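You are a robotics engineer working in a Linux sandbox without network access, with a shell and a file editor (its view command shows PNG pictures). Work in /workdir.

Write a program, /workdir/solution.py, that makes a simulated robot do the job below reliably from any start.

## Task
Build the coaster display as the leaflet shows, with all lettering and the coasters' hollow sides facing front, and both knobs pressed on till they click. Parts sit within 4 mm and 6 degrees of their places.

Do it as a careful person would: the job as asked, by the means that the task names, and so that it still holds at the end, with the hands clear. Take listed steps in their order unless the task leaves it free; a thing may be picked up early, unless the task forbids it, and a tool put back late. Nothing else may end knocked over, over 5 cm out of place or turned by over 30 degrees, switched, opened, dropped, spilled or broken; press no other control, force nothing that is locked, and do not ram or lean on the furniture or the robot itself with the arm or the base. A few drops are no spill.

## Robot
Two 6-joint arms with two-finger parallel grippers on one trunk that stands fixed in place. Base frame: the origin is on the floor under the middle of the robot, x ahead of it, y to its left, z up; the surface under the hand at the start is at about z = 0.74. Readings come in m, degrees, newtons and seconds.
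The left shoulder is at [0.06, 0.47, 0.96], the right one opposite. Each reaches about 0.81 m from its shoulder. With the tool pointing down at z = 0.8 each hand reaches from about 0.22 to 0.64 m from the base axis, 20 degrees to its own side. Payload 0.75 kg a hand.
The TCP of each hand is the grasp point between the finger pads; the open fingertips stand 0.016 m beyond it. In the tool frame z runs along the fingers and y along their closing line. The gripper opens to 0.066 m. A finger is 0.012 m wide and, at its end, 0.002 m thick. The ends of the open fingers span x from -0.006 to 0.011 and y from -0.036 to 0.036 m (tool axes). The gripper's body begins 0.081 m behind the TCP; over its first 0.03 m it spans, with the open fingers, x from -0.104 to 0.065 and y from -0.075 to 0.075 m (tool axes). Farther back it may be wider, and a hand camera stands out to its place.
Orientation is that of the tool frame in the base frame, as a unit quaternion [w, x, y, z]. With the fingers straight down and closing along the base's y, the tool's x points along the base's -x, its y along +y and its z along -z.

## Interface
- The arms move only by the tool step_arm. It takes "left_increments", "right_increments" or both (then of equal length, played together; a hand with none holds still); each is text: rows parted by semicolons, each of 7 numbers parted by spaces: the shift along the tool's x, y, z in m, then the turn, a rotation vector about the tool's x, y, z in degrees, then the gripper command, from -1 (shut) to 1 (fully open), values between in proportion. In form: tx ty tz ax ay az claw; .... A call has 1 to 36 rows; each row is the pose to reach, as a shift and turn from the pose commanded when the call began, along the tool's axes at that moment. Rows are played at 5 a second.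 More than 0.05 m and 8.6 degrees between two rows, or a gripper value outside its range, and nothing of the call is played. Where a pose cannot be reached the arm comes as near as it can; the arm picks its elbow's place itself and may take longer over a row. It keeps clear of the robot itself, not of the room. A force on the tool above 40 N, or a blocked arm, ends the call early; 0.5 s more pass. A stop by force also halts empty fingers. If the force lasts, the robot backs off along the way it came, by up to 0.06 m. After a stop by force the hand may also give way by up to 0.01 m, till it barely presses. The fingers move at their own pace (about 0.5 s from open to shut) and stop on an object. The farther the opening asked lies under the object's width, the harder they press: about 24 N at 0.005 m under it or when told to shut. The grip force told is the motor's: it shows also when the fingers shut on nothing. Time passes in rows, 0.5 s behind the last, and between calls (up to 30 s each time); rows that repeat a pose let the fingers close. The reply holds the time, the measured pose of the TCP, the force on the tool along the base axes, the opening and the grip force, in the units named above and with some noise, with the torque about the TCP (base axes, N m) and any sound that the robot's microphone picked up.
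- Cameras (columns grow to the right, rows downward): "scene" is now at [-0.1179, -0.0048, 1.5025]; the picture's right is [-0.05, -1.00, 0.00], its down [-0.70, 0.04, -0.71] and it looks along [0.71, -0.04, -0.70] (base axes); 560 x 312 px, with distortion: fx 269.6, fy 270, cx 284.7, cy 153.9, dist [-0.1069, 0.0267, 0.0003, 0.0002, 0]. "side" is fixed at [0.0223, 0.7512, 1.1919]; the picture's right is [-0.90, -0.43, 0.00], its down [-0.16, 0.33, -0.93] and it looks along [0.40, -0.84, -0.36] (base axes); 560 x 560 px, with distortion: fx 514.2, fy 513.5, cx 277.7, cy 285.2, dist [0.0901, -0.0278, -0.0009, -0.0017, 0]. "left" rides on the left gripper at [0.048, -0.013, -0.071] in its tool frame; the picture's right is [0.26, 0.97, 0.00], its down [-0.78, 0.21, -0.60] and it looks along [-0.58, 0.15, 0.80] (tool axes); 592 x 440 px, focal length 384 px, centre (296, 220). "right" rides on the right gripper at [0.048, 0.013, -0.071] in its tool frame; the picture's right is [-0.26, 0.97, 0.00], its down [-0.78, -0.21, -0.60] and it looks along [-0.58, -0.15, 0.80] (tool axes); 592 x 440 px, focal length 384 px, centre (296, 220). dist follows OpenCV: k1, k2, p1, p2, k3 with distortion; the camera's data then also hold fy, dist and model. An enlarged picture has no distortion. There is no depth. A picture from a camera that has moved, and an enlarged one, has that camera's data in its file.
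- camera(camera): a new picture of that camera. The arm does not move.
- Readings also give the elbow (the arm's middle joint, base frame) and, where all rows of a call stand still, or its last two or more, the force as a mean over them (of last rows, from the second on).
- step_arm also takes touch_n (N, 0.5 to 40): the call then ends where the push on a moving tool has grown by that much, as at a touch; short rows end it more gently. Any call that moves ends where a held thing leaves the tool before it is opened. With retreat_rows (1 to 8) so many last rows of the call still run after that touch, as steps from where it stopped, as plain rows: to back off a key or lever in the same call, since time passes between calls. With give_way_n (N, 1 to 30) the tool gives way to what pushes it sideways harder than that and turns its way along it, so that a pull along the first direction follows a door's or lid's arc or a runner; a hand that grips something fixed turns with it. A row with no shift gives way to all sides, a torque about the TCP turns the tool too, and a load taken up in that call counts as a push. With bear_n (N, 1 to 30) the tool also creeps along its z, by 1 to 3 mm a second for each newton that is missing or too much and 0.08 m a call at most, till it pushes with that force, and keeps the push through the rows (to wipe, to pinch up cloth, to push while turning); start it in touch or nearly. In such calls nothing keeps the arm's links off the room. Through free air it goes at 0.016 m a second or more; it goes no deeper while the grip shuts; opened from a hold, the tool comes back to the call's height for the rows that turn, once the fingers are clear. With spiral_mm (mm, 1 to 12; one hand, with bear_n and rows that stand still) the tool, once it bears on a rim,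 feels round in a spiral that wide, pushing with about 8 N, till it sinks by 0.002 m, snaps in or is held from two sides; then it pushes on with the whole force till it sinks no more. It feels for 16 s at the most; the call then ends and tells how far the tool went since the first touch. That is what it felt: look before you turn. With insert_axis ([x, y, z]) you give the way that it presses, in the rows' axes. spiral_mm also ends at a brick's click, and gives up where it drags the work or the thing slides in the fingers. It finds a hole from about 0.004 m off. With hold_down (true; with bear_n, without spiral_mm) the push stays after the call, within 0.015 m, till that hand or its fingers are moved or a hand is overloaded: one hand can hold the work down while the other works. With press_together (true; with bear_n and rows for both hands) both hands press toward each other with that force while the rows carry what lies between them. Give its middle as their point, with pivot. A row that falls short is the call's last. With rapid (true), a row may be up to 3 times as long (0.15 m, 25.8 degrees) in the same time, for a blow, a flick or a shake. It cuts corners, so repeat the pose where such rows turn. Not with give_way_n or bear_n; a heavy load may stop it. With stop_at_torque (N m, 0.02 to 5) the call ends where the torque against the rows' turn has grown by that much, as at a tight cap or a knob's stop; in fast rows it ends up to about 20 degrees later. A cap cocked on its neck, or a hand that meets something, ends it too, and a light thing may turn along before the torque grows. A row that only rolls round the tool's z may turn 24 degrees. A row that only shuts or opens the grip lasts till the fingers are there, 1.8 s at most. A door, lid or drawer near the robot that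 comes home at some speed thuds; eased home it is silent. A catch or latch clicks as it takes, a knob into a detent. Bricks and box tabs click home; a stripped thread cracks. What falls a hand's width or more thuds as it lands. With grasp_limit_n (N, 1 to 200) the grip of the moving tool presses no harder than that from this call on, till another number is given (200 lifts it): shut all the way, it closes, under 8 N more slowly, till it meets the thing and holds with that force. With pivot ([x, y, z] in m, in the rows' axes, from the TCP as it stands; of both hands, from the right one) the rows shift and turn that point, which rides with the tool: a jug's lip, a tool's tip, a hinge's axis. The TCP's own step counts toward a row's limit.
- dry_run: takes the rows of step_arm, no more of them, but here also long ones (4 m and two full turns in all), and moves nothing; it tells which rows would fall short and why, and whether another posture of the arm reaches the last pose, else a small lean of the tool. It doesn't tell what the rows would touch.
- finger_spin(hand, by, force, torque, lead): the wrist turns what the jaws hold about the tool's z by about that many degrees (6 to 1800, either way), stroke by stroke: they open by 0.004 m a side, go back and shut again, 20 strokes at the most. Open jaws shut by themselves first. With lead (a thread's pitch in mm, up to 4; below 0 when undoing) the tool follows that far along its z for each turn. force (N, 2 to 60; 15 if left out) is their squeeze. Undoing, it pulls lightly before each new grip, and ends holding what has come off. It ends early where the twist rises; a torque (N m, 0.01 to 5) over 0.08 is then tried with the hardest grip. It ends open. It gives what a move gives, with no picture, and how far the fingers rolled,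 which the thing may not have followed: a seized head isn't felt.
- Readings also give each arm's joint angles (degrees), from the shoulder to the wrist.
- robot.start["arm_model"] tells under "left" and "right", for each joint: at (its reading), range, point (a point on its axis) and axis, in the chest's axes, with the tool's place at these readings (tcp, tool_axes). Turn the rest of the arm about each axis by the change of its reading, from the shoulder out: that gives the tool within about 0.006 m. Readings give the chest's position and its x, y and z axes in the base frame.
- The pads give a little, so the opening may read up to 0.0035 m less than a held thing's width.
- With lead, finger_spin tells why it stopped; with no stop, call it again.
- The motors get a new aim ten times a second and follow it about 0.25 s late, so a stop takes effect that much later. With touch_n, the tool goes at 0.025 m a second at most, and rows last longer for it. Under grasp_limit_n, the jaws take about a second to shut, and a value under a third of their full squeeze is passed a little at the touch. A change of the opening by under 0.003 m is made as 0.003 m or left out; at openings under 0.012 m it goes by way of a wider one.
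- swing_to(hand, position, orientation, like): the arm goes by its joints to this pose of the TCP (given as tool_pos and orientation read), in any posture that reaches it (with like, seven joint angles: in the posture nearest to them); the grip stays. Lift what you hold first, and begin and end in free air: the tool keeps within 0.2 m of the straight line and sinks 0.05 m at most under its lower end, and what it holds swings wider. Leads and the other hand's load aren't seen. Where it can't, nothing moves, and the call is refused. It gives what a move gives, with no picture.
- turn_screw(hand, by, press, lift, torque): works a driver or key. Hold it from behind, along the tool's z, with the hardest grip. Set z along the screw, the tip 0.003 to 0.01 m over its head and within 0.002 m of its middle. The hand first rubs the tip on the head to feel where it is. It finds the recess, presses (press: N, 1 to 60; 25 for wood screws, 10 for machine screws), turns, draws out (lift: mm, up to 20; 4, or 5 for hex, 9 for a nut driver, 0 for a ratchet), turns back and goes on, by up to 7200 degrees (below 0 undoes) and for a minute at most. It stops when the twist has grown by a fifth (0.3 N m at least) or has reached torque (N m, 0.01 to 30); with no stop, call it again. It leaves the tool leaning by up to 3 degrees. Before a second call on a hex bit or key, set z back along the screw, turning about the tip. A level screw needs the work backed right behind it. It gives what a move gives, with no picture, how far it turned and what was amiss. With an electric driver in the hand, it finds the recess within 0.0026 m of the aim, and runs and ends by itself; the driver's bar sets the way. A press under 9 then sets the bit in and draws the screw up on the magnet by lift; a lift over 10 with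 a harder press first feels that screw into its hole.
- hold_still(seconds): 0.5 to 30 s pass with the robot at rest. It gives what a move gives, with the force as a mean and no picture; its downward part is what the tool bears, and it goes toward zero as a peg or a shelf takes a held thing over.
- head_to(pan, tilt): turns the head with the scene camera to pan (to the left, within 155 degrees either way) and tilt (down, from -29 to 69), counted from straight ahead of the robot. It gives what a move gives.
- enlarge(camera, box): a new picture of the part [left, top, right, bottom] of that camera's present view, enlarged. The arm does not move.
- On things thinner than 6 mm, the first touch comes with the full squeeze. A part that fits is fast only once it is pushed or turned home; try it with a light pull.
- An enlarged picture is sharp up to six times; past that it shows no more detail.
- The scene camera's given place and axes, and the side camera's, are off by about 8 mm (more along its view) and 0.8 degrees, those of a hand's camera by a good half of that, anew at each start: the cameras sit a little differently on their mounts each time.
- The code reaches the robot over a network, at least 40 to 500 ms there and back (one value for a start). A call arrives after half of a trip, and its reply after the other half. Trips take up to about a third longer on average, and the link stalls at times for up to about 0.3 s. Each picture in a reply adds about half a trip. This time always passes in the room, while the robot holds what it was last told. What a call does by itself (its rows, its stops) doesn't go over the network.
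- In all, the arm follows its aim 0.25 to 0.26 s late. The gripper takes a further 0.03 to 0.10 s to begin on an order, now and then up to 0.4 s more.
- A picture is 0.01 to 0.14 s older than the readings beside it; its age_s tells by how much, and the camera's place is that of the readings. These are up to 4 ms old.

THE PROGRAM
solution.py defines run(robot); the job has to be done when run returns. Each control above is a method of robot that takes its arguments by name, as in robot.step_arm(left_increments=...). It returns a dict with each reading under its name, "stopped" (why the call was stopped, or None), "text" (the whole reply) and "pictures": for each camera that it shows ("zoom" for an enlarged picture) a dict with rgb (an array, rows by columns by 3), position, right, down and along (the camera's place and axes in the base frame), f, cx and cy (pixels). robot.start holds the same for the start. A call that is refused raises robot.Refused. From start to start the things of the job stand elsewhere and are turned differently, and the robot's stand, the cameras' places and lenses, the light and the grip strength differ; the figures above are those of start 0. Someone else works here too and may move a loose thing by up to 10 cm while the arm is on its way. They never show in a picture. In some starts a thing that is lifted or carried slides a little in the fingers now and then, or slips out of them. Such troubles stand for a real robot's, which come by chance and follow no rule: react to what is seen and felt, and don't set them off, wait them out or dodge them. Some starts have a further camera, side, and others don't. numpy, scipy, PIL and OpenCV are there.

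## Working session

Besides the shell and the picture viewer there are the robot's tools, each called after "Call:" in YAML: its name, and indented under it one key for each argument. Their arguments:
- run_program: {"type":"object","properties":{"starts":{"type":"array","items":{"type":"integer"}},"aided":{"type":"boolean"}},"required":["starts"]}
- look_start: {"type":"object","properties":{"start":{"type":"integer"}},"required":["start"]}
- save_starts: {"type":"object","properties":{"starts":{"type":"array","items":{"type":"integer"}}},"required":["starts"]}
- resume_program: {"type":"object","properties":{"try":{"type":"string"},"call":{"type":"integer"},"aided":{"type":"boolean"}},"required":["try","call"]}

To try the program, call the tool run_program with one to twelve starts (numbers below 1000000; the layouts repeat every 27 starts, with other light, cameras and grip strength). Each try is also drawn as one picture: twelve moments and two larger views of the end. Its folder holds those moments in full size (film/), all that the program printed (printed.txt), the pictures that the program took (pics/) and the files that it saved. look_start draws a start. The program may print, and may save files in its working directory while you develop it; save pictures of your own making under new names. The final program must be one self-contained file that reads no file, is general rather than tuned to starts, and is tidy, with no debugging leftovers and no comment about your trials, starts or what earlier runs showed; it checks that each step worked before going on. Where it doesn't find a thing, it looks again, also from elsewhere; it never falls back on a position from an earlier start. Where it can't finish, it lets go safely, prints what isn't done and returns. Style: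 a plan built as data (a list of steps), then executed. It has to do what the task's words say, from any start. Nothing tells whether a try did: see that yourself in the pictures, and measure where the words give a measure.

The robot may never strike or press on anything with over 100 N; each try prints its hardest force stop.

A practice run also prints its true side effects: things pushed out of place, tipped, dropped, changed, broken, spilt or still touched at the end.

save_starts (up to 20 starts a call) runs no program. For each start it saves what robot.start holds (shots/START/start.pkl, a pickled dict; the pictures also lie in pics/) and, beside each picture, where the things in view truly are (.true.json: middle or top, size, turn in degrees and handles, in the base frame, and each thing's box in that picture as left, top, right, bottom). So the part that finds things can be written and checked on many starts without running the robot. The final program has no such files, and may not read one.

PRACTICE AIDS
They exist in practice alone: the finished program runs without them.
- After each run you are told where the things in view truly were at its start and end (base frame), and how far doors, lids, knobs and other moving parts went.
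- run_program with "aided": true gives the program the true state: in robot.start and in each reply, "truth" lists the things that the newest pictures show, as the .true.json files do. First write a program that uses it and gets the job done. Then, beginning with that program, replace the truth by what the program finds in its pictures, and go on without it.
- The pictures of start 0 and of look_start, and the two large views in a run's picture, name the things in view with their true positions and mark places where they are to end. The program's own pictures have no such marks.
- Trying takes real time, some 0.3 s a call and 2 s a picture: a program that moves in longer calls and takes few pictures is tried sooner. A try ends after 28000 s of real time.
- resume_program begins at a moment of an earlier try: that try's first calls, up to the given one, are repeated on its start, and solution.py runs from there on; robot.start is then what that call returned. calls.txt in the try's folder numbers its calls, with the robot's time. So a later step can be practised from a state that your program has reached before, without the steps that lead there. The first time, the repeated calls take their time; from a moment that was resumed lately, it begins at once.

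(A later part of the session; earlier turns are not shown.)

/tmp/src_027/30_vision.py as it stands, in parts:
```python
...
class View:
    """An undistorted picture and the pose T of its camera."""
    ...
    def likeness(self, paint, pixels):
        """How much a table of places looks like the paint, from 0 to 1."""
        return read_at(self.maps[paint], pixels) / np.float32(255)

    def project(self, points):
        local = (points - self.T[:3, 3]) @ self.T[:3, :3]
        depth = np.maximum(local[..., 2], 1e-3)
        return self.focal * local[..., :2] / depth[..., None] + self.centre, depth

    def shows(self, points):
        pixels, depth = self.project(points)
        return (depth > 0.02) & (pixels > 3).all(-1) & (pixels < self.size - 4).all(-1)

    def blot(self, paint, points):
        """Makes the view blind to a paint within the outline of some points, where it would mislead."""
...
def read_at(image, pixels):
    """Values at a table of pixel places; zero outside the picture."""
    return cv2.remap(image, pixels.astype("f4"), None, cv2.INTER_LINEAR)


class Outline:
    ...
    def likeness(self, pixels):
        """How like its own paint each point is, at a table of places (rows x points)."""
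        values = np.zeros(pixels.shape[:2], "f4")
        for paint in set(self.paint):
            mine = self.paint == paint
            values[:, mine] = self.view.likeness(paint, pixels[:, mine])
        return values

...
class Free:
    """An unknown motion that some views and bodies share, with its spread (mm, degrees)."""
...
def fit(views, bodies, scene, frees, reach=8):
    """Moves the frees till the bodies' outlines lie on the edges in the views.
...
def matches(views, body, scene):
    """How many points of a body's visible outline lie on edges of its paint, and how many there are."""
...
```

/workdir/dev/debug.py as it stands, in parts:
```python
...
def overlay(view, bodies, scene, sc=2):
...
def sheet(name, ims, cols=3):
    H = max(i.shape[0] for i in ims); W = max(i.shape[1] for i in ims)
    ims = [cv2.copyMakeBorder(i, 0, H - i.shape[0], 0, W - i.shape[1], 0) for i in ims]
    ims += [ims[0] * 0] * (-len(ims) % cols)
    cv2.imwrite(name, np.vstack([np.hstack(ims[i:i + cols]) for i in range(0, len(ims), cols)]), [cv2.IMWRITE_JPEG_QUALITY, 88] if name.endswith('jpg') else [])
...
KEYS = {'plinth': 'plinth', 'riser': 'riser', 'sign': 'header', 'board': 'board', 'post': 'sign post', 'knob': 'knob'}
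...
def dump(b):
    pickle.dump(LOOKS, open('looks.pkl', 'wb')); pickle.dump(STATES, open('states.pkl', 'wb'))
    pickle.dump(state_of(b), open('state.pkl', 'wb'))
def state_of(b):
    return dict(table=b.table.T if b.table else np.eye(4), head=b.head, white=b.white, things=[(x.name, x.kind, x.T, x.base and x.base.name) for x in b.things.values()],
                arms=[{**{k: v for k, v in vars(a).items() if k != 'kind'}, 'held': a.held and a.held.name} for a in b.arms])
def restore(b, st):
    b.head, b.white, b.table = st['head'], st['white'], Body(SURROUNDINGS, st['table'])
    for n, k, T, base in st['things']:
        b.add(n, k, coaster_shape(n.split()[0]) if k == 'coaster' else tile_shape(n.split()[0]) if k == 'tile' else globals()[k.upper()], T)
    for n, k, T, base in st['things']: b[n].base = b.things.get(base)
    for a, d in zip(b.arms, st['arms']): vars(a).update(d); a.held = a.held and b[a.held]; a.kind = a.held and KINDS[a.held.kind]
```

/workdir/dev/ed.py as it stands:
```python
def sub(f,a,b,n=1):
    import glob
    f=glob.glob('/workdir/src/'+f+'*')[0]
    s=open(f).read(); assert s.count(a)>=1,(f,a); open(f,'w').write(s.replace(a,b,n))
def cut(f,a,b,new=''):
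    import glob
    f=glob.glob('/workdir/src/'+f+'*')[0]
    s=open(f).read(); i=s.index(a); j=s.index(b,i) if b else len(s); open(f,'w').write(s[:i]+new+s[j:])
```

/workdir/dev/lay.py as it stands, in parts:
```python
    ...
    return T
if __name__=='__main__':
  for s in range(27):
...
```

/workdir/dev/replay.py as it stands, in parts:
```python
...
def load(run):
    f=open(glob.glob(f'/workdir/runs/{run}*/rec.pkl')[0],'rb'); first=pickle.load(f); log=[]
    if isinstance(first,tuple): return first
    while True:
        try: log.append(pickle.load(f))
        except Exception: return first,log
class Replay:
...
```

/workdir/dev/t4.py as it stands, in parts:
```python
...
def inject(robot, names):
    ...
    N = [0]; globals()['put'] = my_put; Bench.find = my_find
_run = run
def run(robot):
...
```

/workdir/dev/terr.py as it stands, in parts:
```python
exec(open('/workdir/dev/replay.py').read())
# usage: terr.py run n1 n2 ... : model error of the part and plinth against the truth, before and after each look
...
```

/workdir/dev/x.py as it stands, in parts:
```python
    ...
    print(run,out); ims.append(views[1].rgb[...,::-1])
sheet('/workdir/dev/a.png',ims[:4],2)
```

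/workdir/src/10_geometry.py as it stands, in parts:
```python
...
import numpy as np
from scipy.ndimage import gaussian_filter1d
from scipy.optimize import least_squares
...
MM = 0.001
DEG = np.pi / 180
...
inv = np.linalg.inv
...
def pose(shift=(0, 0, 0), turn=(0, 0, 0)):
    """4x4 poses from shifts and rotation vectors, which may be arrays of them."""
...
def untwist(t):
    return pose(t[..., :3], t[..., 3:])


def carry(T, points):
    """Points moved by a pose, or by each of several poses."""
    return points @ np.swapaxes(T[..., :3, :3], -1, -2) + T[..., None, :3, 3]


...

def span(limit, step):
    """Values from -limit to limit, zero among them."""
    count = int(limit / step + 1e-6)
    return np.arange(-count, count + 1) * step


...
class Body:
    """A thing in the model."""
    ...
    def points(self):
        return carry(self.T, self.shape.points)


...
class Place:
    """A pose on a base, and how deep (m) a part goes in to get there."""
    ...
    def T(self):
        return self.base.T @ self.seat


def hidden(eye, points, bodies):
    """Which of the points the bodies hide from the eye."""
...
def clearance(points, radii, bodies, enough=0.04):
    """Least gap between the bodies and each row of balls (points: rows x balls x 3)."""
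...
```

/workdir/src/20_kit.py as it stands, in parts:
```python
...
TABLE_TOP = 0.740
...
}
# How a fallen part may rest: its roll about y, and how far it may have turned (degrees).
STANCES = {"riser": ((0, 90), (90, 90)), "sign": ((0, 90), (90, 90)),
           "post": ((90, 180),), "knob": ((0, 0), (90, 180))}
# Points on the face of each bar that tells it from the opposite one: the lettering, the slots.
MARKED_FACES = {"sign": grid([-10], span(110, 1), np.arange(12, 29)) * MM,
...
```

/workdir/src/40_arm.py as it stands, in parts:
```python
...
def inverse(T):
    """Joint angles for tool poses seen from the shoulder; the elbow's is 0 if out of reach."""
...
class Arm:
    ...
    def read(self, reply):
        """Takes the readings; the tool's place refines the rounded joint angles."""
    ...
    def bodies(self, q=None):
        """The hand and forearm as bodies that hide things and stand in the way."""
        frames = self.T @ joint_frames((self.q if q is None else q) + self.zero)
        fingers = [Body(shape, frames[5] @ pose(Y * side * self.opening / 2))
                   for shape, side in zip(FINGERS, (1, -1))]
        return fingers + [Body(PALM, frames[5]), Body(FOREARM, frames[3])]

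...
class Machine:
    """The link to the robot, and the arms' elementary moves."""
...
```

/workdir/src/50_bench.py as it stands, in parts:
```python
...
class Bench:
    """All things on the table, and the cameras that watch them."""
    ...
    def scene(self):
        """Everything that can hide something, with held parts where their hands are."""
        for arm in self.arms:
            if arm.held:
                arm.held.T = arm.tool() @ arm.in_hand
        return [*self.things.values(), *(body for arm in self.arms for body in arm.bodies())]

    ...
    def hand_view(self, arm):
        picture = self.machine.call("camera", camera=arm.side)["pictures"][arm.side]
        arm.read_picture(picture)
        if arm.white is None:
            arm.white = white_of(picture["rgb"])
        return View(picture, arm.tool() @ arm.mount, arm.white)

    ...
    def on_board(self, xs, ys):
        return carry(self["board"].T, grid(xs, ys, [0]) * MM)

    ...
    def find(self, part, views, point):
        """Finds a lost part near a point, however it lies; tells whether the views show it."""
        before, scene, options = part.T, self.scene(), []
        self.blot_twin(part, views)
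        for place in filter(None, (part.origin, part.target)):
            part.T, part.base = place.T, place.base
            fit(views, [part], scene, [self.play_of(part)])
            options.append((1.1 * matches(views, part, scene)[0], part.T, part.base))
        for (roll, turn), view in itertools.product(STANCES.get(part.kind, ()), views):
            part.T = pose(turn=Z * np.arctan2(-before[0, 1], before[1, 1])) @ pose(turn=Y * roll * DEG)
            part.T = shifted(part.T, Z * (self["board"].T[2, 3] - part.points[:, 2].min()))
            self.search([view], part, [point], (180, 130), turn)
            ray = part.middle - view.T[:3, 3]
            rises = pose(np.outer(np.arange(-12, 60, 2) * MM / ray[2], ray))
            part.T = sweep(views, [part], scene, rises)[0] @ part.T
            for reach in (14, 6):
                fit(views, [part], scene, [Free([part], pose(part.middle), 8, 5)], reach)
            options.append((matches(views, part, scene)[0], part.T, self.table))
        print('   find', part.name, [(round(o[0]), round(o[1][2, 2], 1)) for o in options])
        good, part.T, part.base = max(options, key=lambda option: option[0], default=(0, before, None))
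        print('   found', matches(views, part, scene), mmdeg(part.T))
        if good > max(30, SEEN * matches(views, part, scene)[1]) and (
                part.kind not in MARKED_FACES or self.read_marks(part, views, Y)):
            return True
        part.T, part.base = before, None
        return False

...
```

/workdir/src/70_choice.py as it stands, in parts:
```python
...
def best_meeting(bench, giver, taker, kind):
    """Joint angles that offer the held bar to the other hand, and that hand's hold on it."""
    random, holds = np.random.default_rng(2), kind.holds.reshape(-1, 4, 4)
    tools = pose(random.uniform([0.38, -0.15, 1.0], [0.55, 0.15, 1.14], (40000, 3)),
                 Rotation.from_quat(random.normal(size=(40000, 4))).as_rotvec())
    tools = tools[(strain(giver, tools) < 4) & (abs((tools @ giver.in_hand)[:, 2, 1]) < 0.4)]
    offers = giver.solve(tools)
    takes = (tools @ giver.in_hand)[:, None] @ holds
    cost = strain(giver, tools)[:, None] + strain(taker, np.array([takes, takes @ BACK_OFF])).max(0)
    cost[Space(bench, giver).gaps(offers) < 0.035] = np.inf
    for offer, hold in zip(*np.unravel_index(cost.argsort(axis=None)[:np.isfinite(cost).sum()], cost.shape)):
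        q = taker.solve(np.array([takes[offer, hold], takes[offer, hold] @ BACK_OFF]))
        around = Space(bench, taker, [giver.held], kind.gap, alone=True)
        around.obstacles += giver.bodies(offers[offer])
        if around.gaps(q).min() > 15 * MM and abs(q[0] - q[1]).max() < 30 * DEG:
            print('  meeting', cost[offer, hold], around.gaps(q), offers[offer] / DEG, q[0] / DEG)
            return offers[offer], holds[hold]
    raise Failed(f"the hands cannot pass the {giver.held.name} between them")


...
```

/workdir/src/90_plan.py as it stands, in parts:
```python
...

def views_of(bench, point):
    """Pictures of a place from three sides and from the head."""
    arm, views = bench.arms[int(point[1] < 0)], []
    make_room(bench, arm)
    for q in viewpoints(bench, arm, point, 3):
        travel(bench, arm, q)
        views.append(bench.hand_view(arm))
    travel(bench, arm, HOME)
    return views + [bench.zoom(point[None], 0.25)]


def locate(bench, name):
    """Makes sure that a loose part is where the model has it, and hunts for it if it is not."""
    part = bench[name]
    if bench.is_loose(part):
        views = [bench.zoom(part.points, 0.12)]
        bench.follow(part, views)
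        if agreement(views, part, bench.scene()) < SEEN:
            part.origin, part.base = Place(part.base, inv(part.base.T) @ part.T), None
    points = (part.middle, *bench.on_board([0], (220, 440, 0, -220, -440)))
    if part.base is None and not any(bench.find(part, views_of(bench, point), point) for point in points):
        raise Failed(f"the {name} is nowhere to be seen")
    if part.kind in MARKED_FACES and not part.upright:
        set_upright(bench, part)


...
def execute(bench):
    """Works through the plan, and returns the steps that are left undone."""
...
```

```bash
cd /workdir; grep -v "^   follow\|^   [-0-9]\|^   look\|^   haul" runs/028_start83/log.txt | cut -c1-210 | head -150
```

```text
  survey {'board': 0.86, 'purple coaster': 1.0, 'blue coaster': 0.98, 'green coaster': 0.99, 'yellow coaster': 1.0, 'orange coaster': 0.84, 'red coaster': 0.98, 'black tile': 0.98, 'white tile': 0.93, 'post 1':
  marks 1 0.16 0.91 0.51 1.00
riser left 0.06 73
   moved 236.0 237 17.220898
Trouble: the riser is not where it was. 76
   moved 145.38666 146 94.07117
riser right 2.33 95
  grip 0.0397 [-0.52 -0.06  0.7   0.08 -0.18 -0.12]
Trouble: TEST drop of riser. 117
   find riser [(2, np.float64(1.0)), (154, np.float64(1.0)), (339, np.float64(1.0)), (467, np.float64(1.0)), (467, np.float64(1.0)), (156, np.float64(0.1)), (249, np.float64(0.0)), (476, np.float64(0.0)), (476,
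   found (np.float32(476.46106), 700) [ 443.6  -532.11  759.3   -70.63   67.67   71.68]
  marks 1 0.23 0.37 0.42 1.00
  marks 1 0.25 0.39 0.62 0.88
  marks 1 0.26 0.38 0.90 0.69
  marks 1 0.25 0.36 0.51 1.00
   truth no board [([0.44, -0.495, 0.76], 4.0, 90)]
riser right 0.02 143
  grip 0.0447 [ 0.12 -0.4   0.24  0.08  0.14 -0.12]
  meeting 0.5286526522853987 [0.02 0.04] [  52.22   20.83   63.94   20.27   53.99 -149.3 ] [-32.74  19.35  66.98 -49.53  73.12 -29.56]
  grip 0.0397 [-1.75  0.4  -1.28  0.16 -0.26 -0.18]
   entry [-0.04 -2.53  1.46 -0.36 -0.1   0.02] [-2.8  0.4 -1.6]
   seen [ 0.34 -3.03 -0.19 -0.3  -0.1   0.04] [-6.3 -0.2  5.1]
  left 0.9953262 [ 0.54 -2.71 -0.   -0.    0.   -0.13]
sign right 0.21 203
  grip 0.0195 [-0.72 -0.35  0.57  0.18 -0.25  0.02]
Trouble: TEST drop of sign. 225
   find sign [(0, np.float64(1.0)), (412, np.float64(0.8)), (250, np.float64(0.8)), (362, np.float64(0.8)), (414, np.float64(0.8)), (448, np.float64(0.0)), (263, np.float64(0.0)), (432, np.float64(0.0)), (448, 
   found (np.float32(447.52325), 686) [ 435.27 -463.96  749.03  -70.83   66.8    72.42]
  marks 1 0.25 0.98 0.93 1.00
  marks 1 0.23 1.03 0.71 0.84
  marks 1 0.27 0.84 0.58 0.68
  marks 1 0.29 0.92 0.71 1.00
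   truth no board [([0.431, -0.43, 0.75], 4.0, 90)]
sign right 8.85 251
  grip 0.0395 [ 0.33 -0.59 -0.17  0.15 -0.07 -0.13]
  meeting 0.4973699559729787 [0.02 0.04] [43.78 22.51 73.4  34.21 65.08 17.53] [-38.43  23.02  82.58 -60.61  49.86 -29.2 ]
Trouble: the move was stopped: stopped in row 5 (right hand): the held thing left the tool; the commanded pose is now the measured one. 270
   find sign [(455, np.float64(0.0)), (363, np.float64(0.9)), (348, np.float64(0.8)), (381, np.float64(0.9)), (384, np.float64(0.9)), (414, np.float64(0.0)), (358, np.float64(0.0)), (347, np.float64(0.0)), (339
   found (np.float32(413.1836), 676) [ 437.77 -464.82  749.17  -65.93   69.9    67.44]
  marks 1 0.25 1.00 0.93 1.00
  marks 1 0.24 1.07 0.71 0.93
  marks 1 0.31 0.90 0.58 0.69
  marks 1 0.30 0.93 0.71 1.00
   truth no board [([0.436, -0.431, 0.75], -2.0, 90)]
sign right 2.31 296
  grip 0.0395 [ 0.31 -0.37  0.89  0.02 -0.    0.01]
  meeting 0.4875504846298083 [0.02 0.04] [33.4  32.64 65.9  54.35 85.47 16.48] [-56.56  20.3   77.55 -16.35  43.15 -66.27]
  grip 0.0193 [-1.06 -0.1   0.13  0.02 -0.04 -0.11]
   entry [ 2.05  2.12  1.7   0.43 -0.07 -0.05] [-1.3 -0.6 -0.6]
   seen [ 2.12  0.   -0.43  0.09 -0.29 -0.14] [-5.1 -1.6 12.6]
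  left 0.8299445 [ 3.04 -0.62 -0.    0.   -0.   -0.43]
left [0.4, 1.5]
right [0.4, 1.5]
[0.0078, 0.0078]
  slid [ 9.42 -2.84 -0.3  -0.    0.02  1.01] [425.58 -14.19 749.     0.    -0.    -0.01]
riser left 0.03 426
  grip 0.0397 [ 0.16  1.6   0.64 -0.08  0.07 -0.35]
Trouble: the move was stopped: stopped in row 5 (left hand): the held thing left the tool; the commanded pose is now the measured one. 445
   moved 37.494118 58 26.635296
   find riser [(370, np.float64(1.0)), (4, np.float64(1.0)), (525, np.float64(1.0)), (526, np.float64(1.0)), (527, np.float64(1.0)), (527, np.float64(1.0)), (539, np.float64(-0.0)), (539, np.float64(-0.0)), (53
   found (np.float32(539.4712), 640) [471.57 455.31 760.83  70.69  69.93 -69.61]
  marks 1 0.09 0.30 0.60 0.91
  marks 1 0.14 0.36 0.83 0.92
  marks 1 0.11 0.35 0.41 1.00
   truth no board [([0.453, 0.447, 0.76], 180.0, 90)]
riser left 0.02 471
  grip 0.0447 [ 0.48 -0.26  0.91  0.18  0.2  -0.02]
  meeting 0.4809729061113329 [0.02 0.04] [-49.93  19.86  77.78 -42.09  38.8  -66.56] [37.05 16.73 73.46 40.73 84.96  5.42]
  grip 0.0397 [-0.62 -1.11 -0.65  0.11 -0.13  0.13]
   entry [-0.04 -2.8   1.93 -0.62 -0.03  0.18] [-1.7  0.3 -0.1]
   seen [-1.32  1.79 -0.14  0.08 -0.1   0.43] [-4.  -0.3  8.4]
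  left 0.99841785 [-1.54  1.39 -0.    0.    0.    0.39]
riser right 0.05 531
  grip 0.0397 [-0.25 -0.02  0.4   0.06 -0.01 -0.19]
   entry [-2.76 -1.38 16.2  -0.21  0.36  0.03] [ 1.9  2.  -1.7]
   wiggle [-1.46 -0.53 10.55 -0.49  0.28 -0.13] [-4.8 -6.4  5.2]
   wiggle [-1.41 -0.58 10.33 -0.54  0.39 -0.05] [-4.7 -7.4  5.9]
   wiggle [-1.33 -0.48 10.14 -0.55  0.24 -0.1 ] [-4.1 -7.   6.4]
   wiggle [-0.49  0.79  1.4   0.03  0.   -0.14] [-4.7 -5.3 -3.1]
   seen [-0.19 -0.27 -0.01  0.31 -0.31 -0.14] [-2.3 -3.7  5.9]
  left 0.9866552 [ 0.16 -0.09  0.   -0.    0.    0.06]
post 1 left 0.84 580
  grip 0.0132 [-0.66  0.52 -0.51 -0.02  0.05  0.  ]
Trouble: the post 1 slipped out of the fingers. 597
   find post 1 [(47, np.float64(1.0)), (46, np.float64(0.2)), (32, np.float64(-0.0)), (8, np.float64(-0.0)), (54, np.float64(-0.1))]
   found (np.float32(54.040825), 310) [508.92 245.68 789.09 -10.76  95.63  12.13]
   truth no board [([0.524, 0.342, 0.852], -89.0, 0), ([0.496, 0.253, 0.858], -62.0, 21)]
   find post 1 [(35, np.float64(1.0)), (9, np.float64(0.0)), (0, np.float64(0.0)), (65, np.float64(-0.0)), (46, np.float64(-0.1))]
   found (np.float32(65.24854), 264) [457.09  18.25 773.47 -70.55  70.39  68.59]
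   truth no board [([0.524, 0.342, 0.852], -89.0, 0), ([0.496, 0.253, 0.858], -62.0, 21)]
   find post 1 [(27, np.float64(1.0)), (7, np.float64(-0.0)), (112, np.float64(-0.0)), (110, np.float64(-0.0)), (5, np.float64(-0.0))]
   found (np.float32(111.62421), 240) [525.39 196.67 756.46 -70.05  69.16  67.75]
   truth no board [([0.524, 0.342, 0.852], -89.0, 0), ([0.496, 0.253, 0.858], -62.0, 21)]
Trouble: no hand can move the post 1. 641
Trouble: no hand can move the post 1. 656
Trouble: no hand can move the post 1. 671
UNDONE mount ('post 1', 'post 2')
 cpu 367.21950743900004
```

View /workdir/runs/028_start83/film.png

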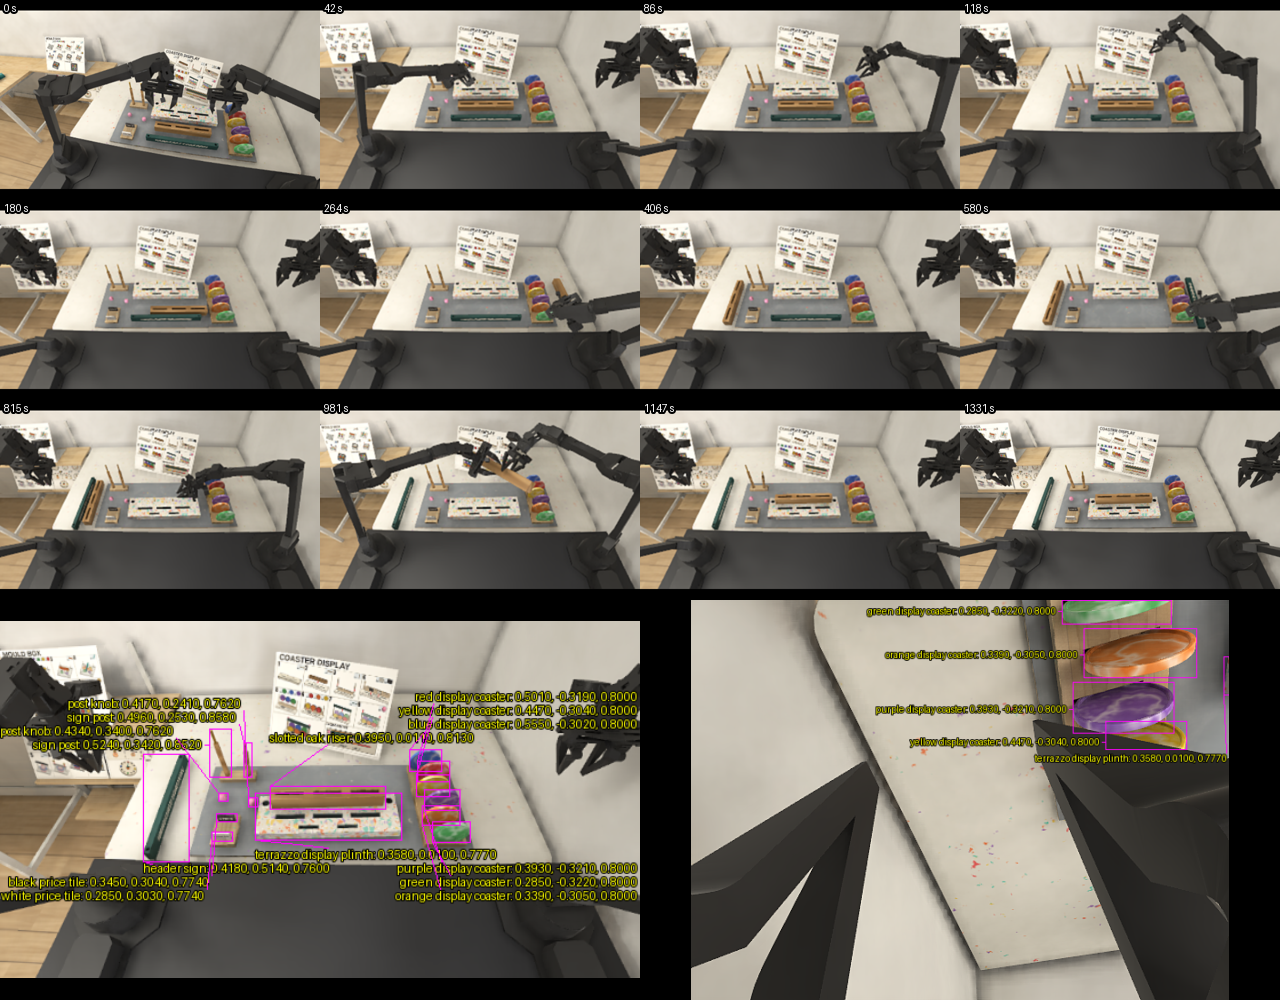

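```bash
cd /workdir; mkdir -p dev/finds; cp -r src /tmp/src_028; cat > dev/collect.py <<'E'
exec(open('/workdir/dev/replay.py').read())
import os
run_=sys.argv[1]; R=Replay(run_); R.truth=[]
class RR:
    Refused=Replay.Refused; start=R.start
    @property
    def log(s): return R.log[:R.i]
    @property
    def truth(s): return []
    def __getattr__(s,n): return getattr(R,n)
exec(open('/workdir/dev/t4.py').read().split('_run = run')[0])
os.chdir('/tmp'); robot=RR(); inject(robot,['sign', 'riser', 'post 1', 'knob 2']); inner=Bench.find; N=[0]
real=print; print=lambda *a:None
def f(self,part,views,point):
    N[0]+=1
    tr=[t for j in range(R.i-8,R.i) for t in R.log[j][2].get('truth',[])]
    pl=[p and (p.base.name,p.seat,p.sink) for p in (part.origin,part.target)]
    qs=[inverse(inv(a.T)@v.T@inv(a.mount))-a.zero for v in views[:3] for a in [self.arms[int(point[1]<0)]]]
    pickle.dump(dict(state=state_of(self),name=part.name,views=[dict(rgb=v.rgb,f=v.focal,cx=v.centre[0]+.5,cy=v.centre[1]+.5,T=v.T,white=v.white) for v in views],point=point,places=pl,truth=tr,qs=qs),open('/workdir/dev/finds/%s_%02d.pkl'%(run_,N[0]),'wb'))
    return inner(self,part,views,point)
Bench.find=f
try: execute(Bench(Machine(robot)))
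except Exception as e: real('END',repr(e),R.i,len(R.log))
real(N)
E
(timeout 570 python dev/collect.py 028_start83 &  timeout 570 python dev/collect.py 028_start107; wait); ls dev/finds;  grep -v "^   follow\|^   [-0-9]\|^   look\|^   haul" runs/028_start107/log.txt | sed 's/np.float64//g' | cut -c1-190 | grep -A8 "TEST\|cannot"
```

```text
END AssertionError(('camera', 'step_arm', 618)) 618 685
[4]
[5]
028_start107_01.pkl
028_start107_02.pkl
028_start107_03.pkl
028_start107_04.pkl
028_start107_05.pkl
028_start83_01.pkl
028_start83_02.pkl
028_start83_03.pkl
028_start83_04.pkl
Trouble: TEST drop of riser. 95
   find riser [(7, (1.0)), (362, (1.0)), (362, (1.0)), (362, (1.0)), (362, (1.0)), (359, (0.1)), (360, (0.1)), (359, (0.1)), (359, (0.1))]
   found (np.float32(362.2224), 558) [ 507.91 -579.47  739.69    1.99    2.21  -80.5 ]
  marks 1 0.23 0.42 0.74 1.00
  marks 1 0.26 0.44 0.47 1.00
  marks 1 0.27 0.39 0.37 1.00
  marks 1 0.13 0.40 0.61 1.00
   truth no board [([0.529, -0.564, 0.763], 10.0, 0)]
riser right 0.03 121
--
Trouble: the left hand cannot bring the riser to its place. 160
   find riser [(0, (-1.0)), (0, (-1.0)), (335, (1.0)), (412, (1.0)), (411, (1.0)), (411, (1.0)), (323, (-0.0)), (420, (-0.0)), (420, (-0.0)), (420, (-0.0))]
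   found (np.float32(420.2575), 544) [575.98  11.51 811.5  -48.35  81.47  47.38]
  marks -1 0.10 0.45 0.85 1.00
  marks -1 0.26 0.52 0.38 1.00
  marks -1 0.13 0.40 0.82 0.43
  marks -1 0.13 0.45 0.39 1.00
   truth no board [([0.602, 0.048, 0.811], 152.0, 90)]
riser left 0.42 230
--
Trouble: TEST drop of sign. 313
   find sign [(0, (1.0)), (190, (1.0)), (124, (1.0)), (18, (1.0)), (188, (1.0)), (229, (-0.0)), (111, (-0.1)), (229, (-0.0)), (229, (-0.0))]
   found (np.float32(228.75826), 510) [ 528.46 -576.53  750.96   60.73   75.4   -59.64]
  marks 1 0.24 0.32 0.74 1.00
  marks 1 0.24 0.31 0.49 1.00
  marks 1 0.34 0.43 0.38 0.53
  marks 1 0.19 0.20 0.62 1.00
   truth no board [([0.555, -0.58, 0.75], -167.0, 90)]
sign right 0.54 339
--
Trouble: TEST drop of post 1. 539
   find post 1 [(8, (1.0)), (284, (0.0)), (284, (0.0)), (0, (0.0)), (286, (0.0))]
   found (np.float32(286.32877), 326) [557.8   -2.74 756.46 -85.44  57.5   87.21]
   truth no board [([0.613, 0.288, 0.852], -89.0, 0), ([0.532, 0.107, 0.757], 24.0, 90)]
post 1 left 3.75 564
  grip 0.0146 [ 0.32 -1.94  0.13  0.13  0.18 -0.12]
   entry [-1.65 -0.63 21.42 -0.18  0.52  0.02] [-3.   2.9  1.2]
   seen [ 0.52  1.03  0.39 -0.36  0.27  0.18] [-0.7  2.7  5.4]
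  left 0.8989418 [ 0.12  0.55 -0.09 -0.34  0.1   0.  ]
--
Trouble: TEST drop of knob 2. 1205
   moved 440.30185 531 438.08014
   find knob 2 [(0, (1.0)), (58, (1.0)), (60, (1.0)), (59, (1.0)), (57, (1.0)), (61, (0.1)), (63, (-0.0)), (54, (0.1)), (56, (-0.1))]
   found (np.float32(63.08965), 70) [539.63  52.22 764.35  36.41  86.19 -35.52]
   truth no board [([0.565, 0.058, 0.762], -7.0, 0), ([0.376, -0.205, 0.977], 138.0, 0)]
Trouble: no hand can move the knob 2. 1227
Trouble: no hand can move the knob 2. 1239
Trouble: no hand can move the knob 2. 1251
UNDONE mount ('knob 2',)
```

```bash
cd /workdir; python - <<'E'
exec(open('/workdir/dev/ed.py').read())
sub('10','import gaussian_filter1d','import gaussian_filter1d, map_coordinates')
sub('10','''def span(limit''','''def random_turns(random, count):
    return Rotation.from_quat(random.normal(size=(count, 4))).as_rotvec()


def span(limit''')
sub('70','''(40000, 3)),
                 Rotation.from_quat(random.normal(size=(40000, 4))).as_rotvec())''','''(40000, 3)), random_turns(random, 40000))''')
open('/workdir/src/30_vision.py','a').write('''

def likely_poses(views, body, scene, point, count=24):
    """Poses near a point in which a body fills space that looks like its paint from all sides."""
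    step, paint, random = 4 * MM, body.shape.paint[0], np.random.default_rng(3)
    axes = point[0] + span(0.22, step), point[1] + span(0.22, step), TABLE_TOP + np.arange(0, 0.2, step)
    cells, others = np.stack(np.meshgrid(*axes, indexing="ij"), -1), [other for other in scene if other is not body]
    rows, votes = cells.reshape(len(cells), -1, 3), 0
    for view in views:
        pixels = view.project(rows)[0]
        seen = view.shows(rows) & ~hidden(view.T[:3, 3], rows.reshape(-1, 3), others).reshape(len(rows), -1)
        if paint in view.blind:
            seen &= read_at(view.blind[paint], pixels) == 0
        votes = votes + (seen * (1.6 * view.likeness(paint, pixels) - 1)).reshape(cells.shape[:3])
    local = random.uniform(body.shape.points.min(0), body.shape.points.max(0), (400, 3))
    local = local[clearance(local[:, None], np.zeros(1), [Body(body.shape, np.eye(4))]) < 0][:60] - body.shape.middle

    def filling(poses):
        places = np.moveaxis(carry(poses, local) - cells[0, 0, 0], -1, 0) / step
        return map_coordinates(np.maximum(votes, -0.5), places, order=1, cval=-0.5).mean(-1)

    seeds = cells.reshape(-1, 3)[votes.argsort(axis=None)[-2000:]]
    poses = pose(random.choice(seeds, 60000), random_turns(random, 60000))
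    poses = poses[filling(poses).argsort()[-count:]]
    for size in np.geomspace(1, 0.1, 8):
        spread = size * np.repeat([0.1 * body.shape.radius, 5 * DEG], 3)
        trials = poses[:, None] @ untwist(random.normal(size=(count, 300, 6)) * spread * (np.arange(300) > 0)[:, None])
        poses = trials[range(count), filling(trials).argmax(1)]
    print('   filling', filling(poses))
    return poses @ pose(-body.shape.middle)
''')
cut('50','        for (roll, turn), view in','        print(\'   find\'','''        for part.T in likely_poses(views, part, scene, point):
            for reach in (14, 6):
                fit(views, [part], scene, [Free([part], pose(part.middle), 15, 15)], reach)
            options.append((matches(views, part, scene)[0], part.T, self.table))
''')
sub('50',"[(round(o[0]), round(o[1][2, 2], 1)) for o in options]","' '.join('%d/%.0f' % (o[0], np.degrees(np.arccos(o[1][2, 2]))) for o in options)")
cut('20','# How a fallen part may rest','# Points on the face')
sub('90','''        views.append(bench.hand_view(arm))
''','''        views.append(bench.hand_view(arm))
        for finger in arm.bodies()[:2]:
            views[-1].blot(paint, finger.points)
''')
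sub('90','def views_of(bench, point):\n    """Pictures of a place from three sides and from the head."""','def views_of(bench, point, paint):\n    """Pictures of a place from three sides and from the head, for seeking a paint."""')
sub('90','''    points = (part.middle, *bench.on_board([0], (220, 440, 0, -220, -440)))
    if part.base is None and not any(bench.find(part, views_of(bench, point), point) for point in points):
''','''    points, paint = (part.middle, *bench.on_board([0], (220, 440, 0, -220, -440))), part.shape.paint[0]
    if part.base is None and not any(bench.find(part, views_of(bench, point, paint), point) for point in points):
''')
E
cat > dev/finds.py <<'E'
exec(open('/workdir/dev/replay.py').read())
def load_find(f):
    d=pickle.load(open(f,'rb'))
    class R: start=pickle.load(open('/workdir/shots/2/start.pkl','rb'))
    b=Bench(Machine(R)); restore(b,d['state']); b.table.name=''
    part=b[d['name']]; part.origin,part.target=[p and Place(b.things.get(p[0],b.table),p[1],p[2]) for p in d['places']]
    views=[View(v,v['T'],v['white']) for v in d['views']]; arm=b.arms[int(d['point'][1]<0)]
    for v,q in zip(views,d['qs']):
        for finger in arm.bodies(q)[:2]: v.blot(part.shape.paint[0],finger.points)
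    return b,part,views,d
if __name__=='__main__':
  ims=[]
  for f in sorted(sum((glob.glob('/workdir/dev/finds/*%s*.pkl'%a) for a in sys.argv[1:]),[])):
    b,part,views,d=load_find(f); t0=time.time(); print(f.split('/')[-1])
    ok=b.find(part,views,d['point'])
    print('  =>',ok,part.middle,'tilt %.0f'%np.degrees(np.arccos(part.T[2,2])),{(*t['centre'],t['yaw'],t['tilt']) for t in d['truth'] if KEYS[part.kind] in t['name']},'%.0f s'%(time.time()-t0))
    ims+=[cv2.resize(overlay(v,[part],b.scene(),1),(500,350)) for v in views]
  sheet('/workdir/dev/a.png',ims,4)
E
python dev/finds.py 83_ | cut -c1-260
```

```text
028_start83_01.pkl
   filling [1.3  1.31 1.36 1.3  1.3  1.39 1.32 1.33 1.36 1.35 1.34 1.34 1.33 1.37 1.34 1.28 1.3  1.37 1.34 1.44 1.35 1.31 1.35 1.35]
   find riser 1/nan 336/8 272/91 344/89 337/172 336/8 168/145 267/172 344/89 271/172 160/36 148/43 342/88 336/8 343/92 166/35 273/91 336/8 345/91 344/89 345/91 336/8 237/8 344/89 187/56
   found (np.float32(345.28625), 350) [ 441.6  -487.02  760.02   72.    -68.52   70.66]
  marks -1 0.23 0.37 0.42 1.00
  marks -1 0.25 0.39 0.62 0.88
  marks -1 0.26 0.38 0.90 0.69
  marks -1 0.25 0.36 0.51 1.00
  => True [ 0.44 -0.51  0.76] tilt 91 {(0.44, -0.495, 0.76, 4.0, 90)} 10 s
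028_start83_02.pkl
   filling [0.89 0.84 0.62 0.81 0.73 0.89 0.82 0.86 0.85 0.91 0.76 0.91 0.57 0.81 0.8  0.89 0.9  0.64 0.89 0.84 0.76 0.89 0.79 0.9 ]
   find sign 0/nan 260/152 281/152 123/90 282/152 286/152 220/33 279/152 200/30 273/147 273/147 118/26 263/152 375/91 166/148 271/147 167/32 253/34 179/32 169/32 276/147 216/123 194/30 269/33 259/153
   found (np.float32(375.79214), 390) [ 432.8  -423.89  749.97   72.64  -68.31   71.24]
  marks -1 0.25 0.98 0.93 1.00
  marks -1 0.23 1.03 0.72 0.84
  marks -1 0.27 0.84 0.58 0.68
  marks -1 0.29 0.92 0.71 1.00
  => True [ 0.43 -0.44  0.75] tilt 89 {(0.431, -0.43, 0.75, 4.0, 90)} 10 s
028_start83_03.pkl
   filling [0.62 0.65 0.58 0.75 0.69 0.66 0.73 0.82 0.74 0.76 0.69 0.72 0.85 0.66 0.73 0.73 0.76 0.67 0.68 0.78 0.74 0.78 0.79 0.83]
   find sign 401/89 224/116 195/49 335/39 210/152 211/28 191/29 215/152 204/168 252/152 211/153 241/28 164/29 164/29 230/29 218/25 190/156 213/153 187/28 199/156 215/152 214/26 190/133 242/150 198/168
   found (np.float32(365.11823), 391) [ 437.68 -464.78  749.06  -66.13   69.85   67.38]
  marks 1 0.25 1.00 0.93 1.00
  marks 1 0.24 1.07 0.71 0.93
  marks 1 0.31 0.89 0.58 0.69
  marks 1 0.30 0.94 0.71 1.00
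  => True [ 0.44 -0.44  0.75] tilt 89 {(0.436, -0.431, 0.75, -2.0, 90)} 10 s
028_start83_04.pkl
   filling [1.94 1.96 1.93 1.98 2.03 2.01 2.02 1.98 1.98 2.   2.01 1.99 2.   1.95 2.02 2.01 2.02 1.98 1.94 2.01 2.01 2.01 1.94 1.94]
   find riser 343/nan 4/0 456/6 456/6 456/174 456/174 478/89 472/91 389/13 456/174 457/174 455/174 471/91 456/174 456/6 310/19 472/91 477/89 472/91 456/174 454/6 471/91 471/91 388/13 471/89 472/91
   found (np.float32(478.20914), 500) [470.77 410.32 759.98 -69.26 -67.83 -70.25]
  marks -1 0.09 0.30 0.60 0.91
  marks -1 0.14 0.36 0.83 0.92
  marks -1 0.11 0.35 0.41 1.00
  => True [0.47 0.43 0.76] tilt 91 {(0.453, 0.447, 0.76, 180.0, 90)} 11 s<string>:1130: RuntimeWarning: invalid value encountered in arccos
```

View /workdir/dev/a.png

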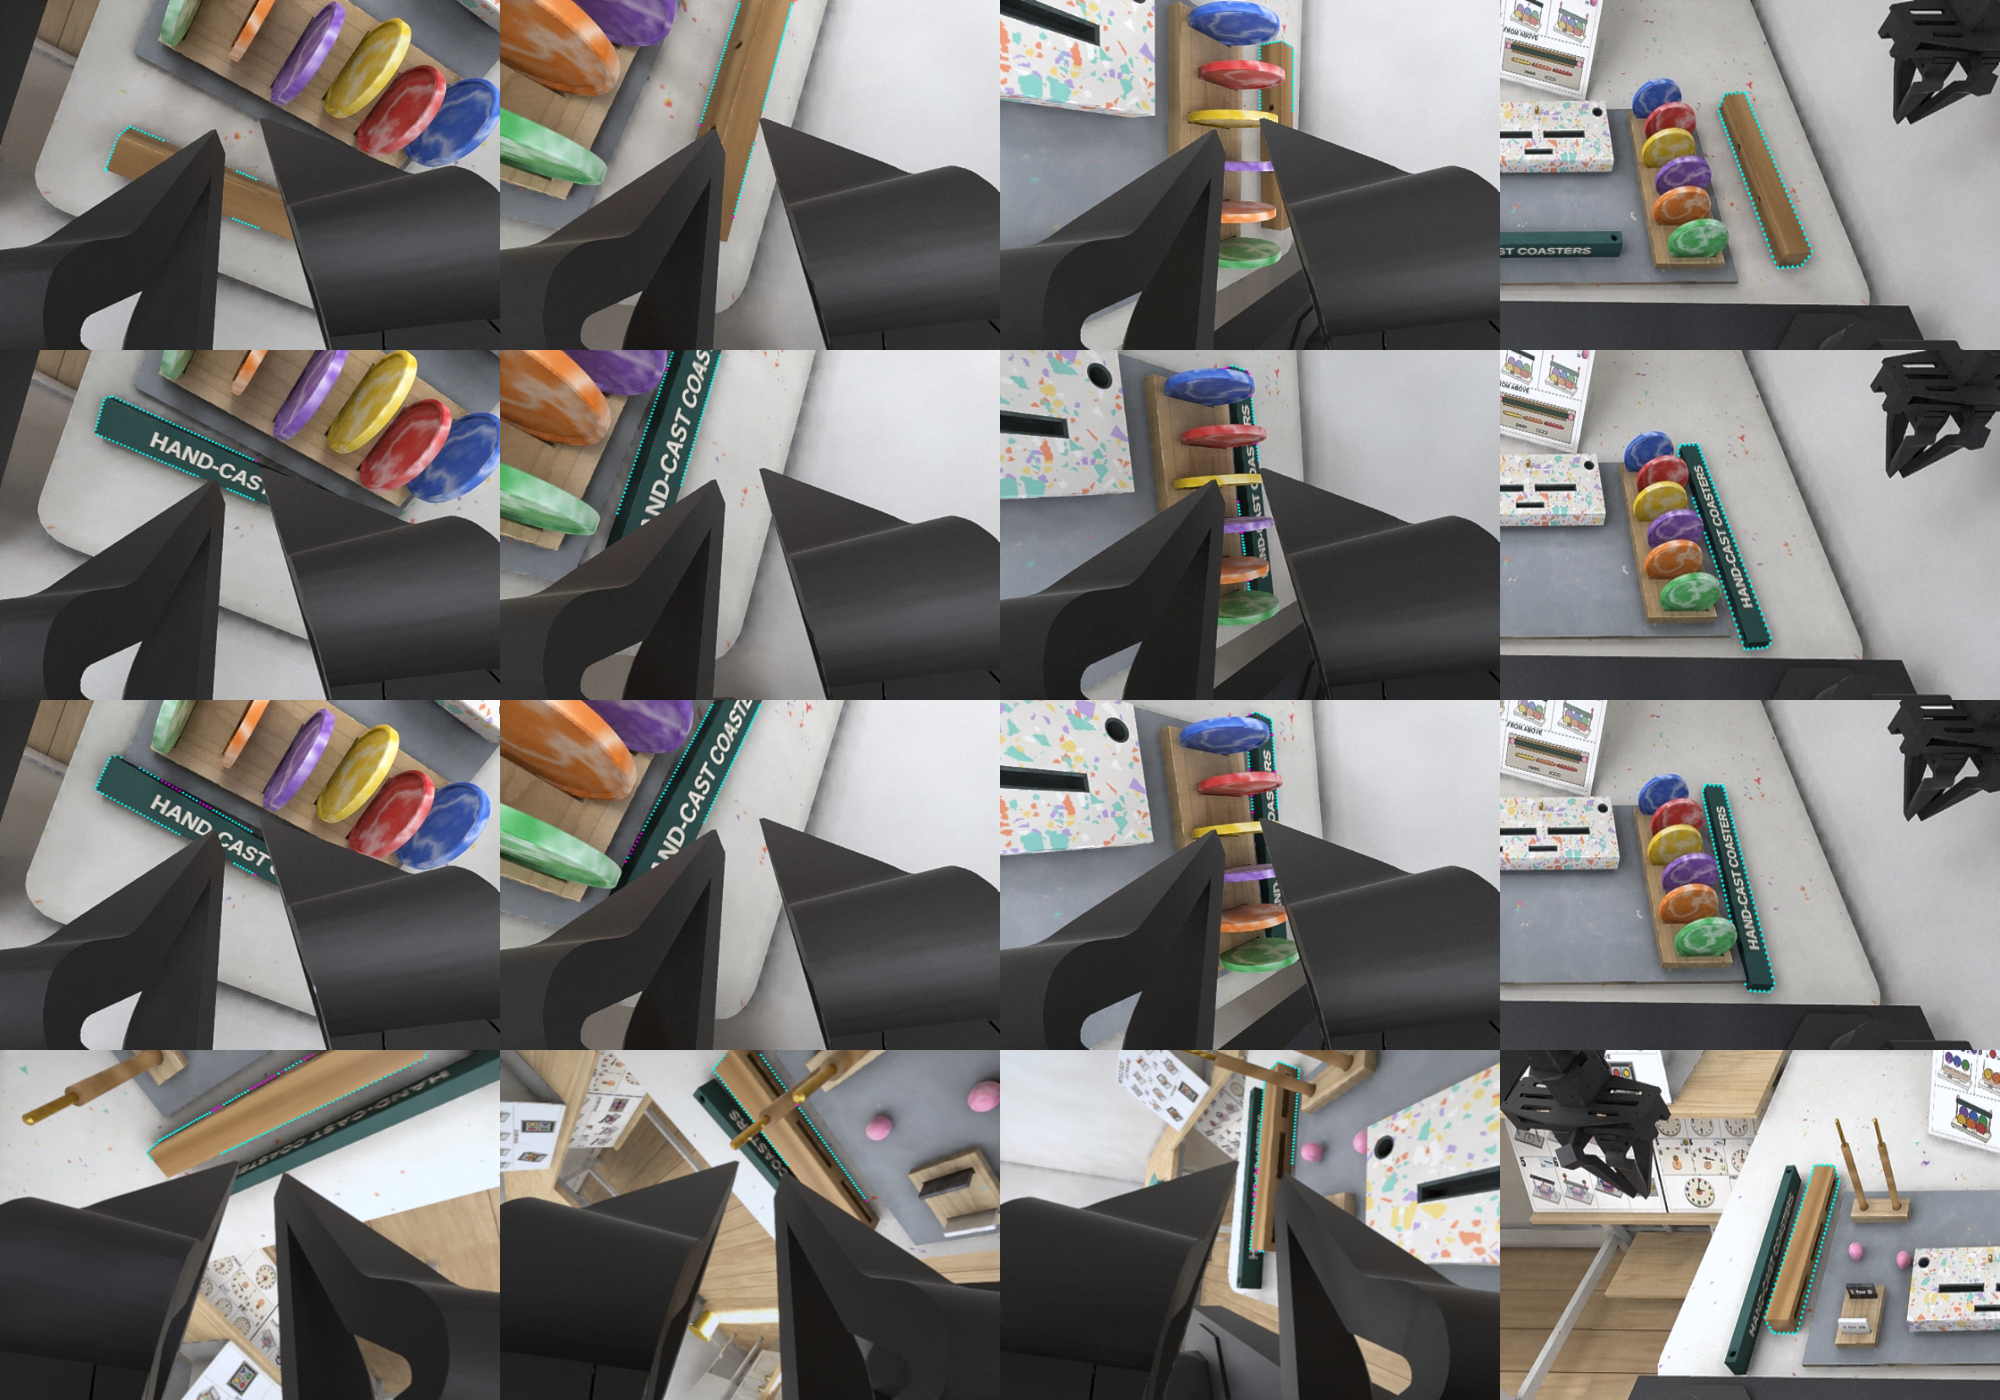

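```bash
cd /workdir; python dev/finds.py 107_ 2>/dev/null | grep -v filling | cut -c1-260
```

```text
028_start107_01.pkl
   find riser 7/nan 35/101 239/87 69/70 238/92 60/89 124/153 88/71 105/151 58/134 80/108 115/71 71/71 51/49 113/131 87/70 60/120 228/175 55/132 106/170 77/131 148/160 244/94 119/90 74/112
   found (np.float32(244.92157), 254) [ 511.53 -602.22  764.31  -79.11   67.21   74.16]
  marks 1 0.25 0.32 0.51 1.00
  marks 1 0.25 0.38 0.82 0.97
  marks 1 0.22 0.34 0.88 0.67
  marks 1 0.22 0.33 0.56 1.00
  => True [ 0.51 -0.58  0.76] tilt 86 {(0.529, -0.564, 0.763, 10.0, 0)} 10 s
028_start107_02.pkl
   find riser 0/180 0/180 361/8 307/172 98/74 249/40 368/89 361/8 362/8 368/89 249/94 200/63 309/112 364/172 362/8 162/140 377/89 374/91 365/172 159/140 374/91 377/89 248/139 365/172 361/8 377/89
   found (np.float32(377.90912), 398) [597.46  51.21 810.77  47.52 -79.74  48.05]
  marks 1 0.10 0.45 0.84 1.00
  marks 1 0.26 0.52 0.37 1.00
  marks 1 0.13 0.40 0.82 0.43
  marks 1 0.12 0.45 0.39 1.00
  => True [0.59 0.03 0.81] tilt 89 {(0.602, 0.048, 0.811, 152.0, 90)} 11 s
028_start107_03.pkl
   find sign 0/nan 175/92 175/92 174/88 175/93 174/92 174/92 175/92 174/88 168/121 177/88 101/79 138/165 175/93 174/92 144/93 169/58 172/87 177/88 175/93 174/93 116/79 175/88 157/87 175/92
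   found (np.float32(177.56863), 196) [ 536.27 -615.18  750.7   -59.08  -73.5   -60.73]
  marks -1 0.24 0.32 0.74 1.00
  marks -1 0.24 0.30 0.48 1.00
  marks -1 0.34 0.44 0.37 0.56
  marks -1 0.19 0.20 0.62 1.00
  => True [ 0.53 -0.6   0.75] tilt 88 {(0.555, -0.58, 0.75, -167.0, 90)} 11 s
028_start107_04.pkl
   find post 1 10/1 93/88 109/90 66/79 93/89 107/90 75/86 104/90 72/79 106/90 97/86 71/79 69/79 92/87 74/80 100/89 72/80 101/86 96/88 113/90 67/77 92/96 93/84 83/97 106/90
   found (np.float32(113.80246), 209) [ 333.28 -120.84  881.71  -88.64   19.21   18.81]
  => True [ 0.33 -0.02  0.88] tilt 90 {(0.532, 0.107, 0.757, 24.0, 90), (0.613, 0.288, 0.852, -89.0, 0)} 11 s
028_start107_05.pkl
   find knob 2 0/1 52/106 57/10 57/90 55/106 62/23 57/15 57/71 56/77 49/119 54/54 55/135 58/98 57/21 54/155 60/93 49/39 60/86 58/104 56/95 55/104 56/16 53/109 59/89 53/159
   found (np.float32(62.007843), 67) [ 547.01   45.93  750.54    2.32   26.85 -103.53]
  => True [0.55 0.04 0.76] tilt 23 {(0.376, -0.205, 0.977, 138.0, 0), (0.565, 0.058, 0.762, -7.0, 0)} 11 s
```

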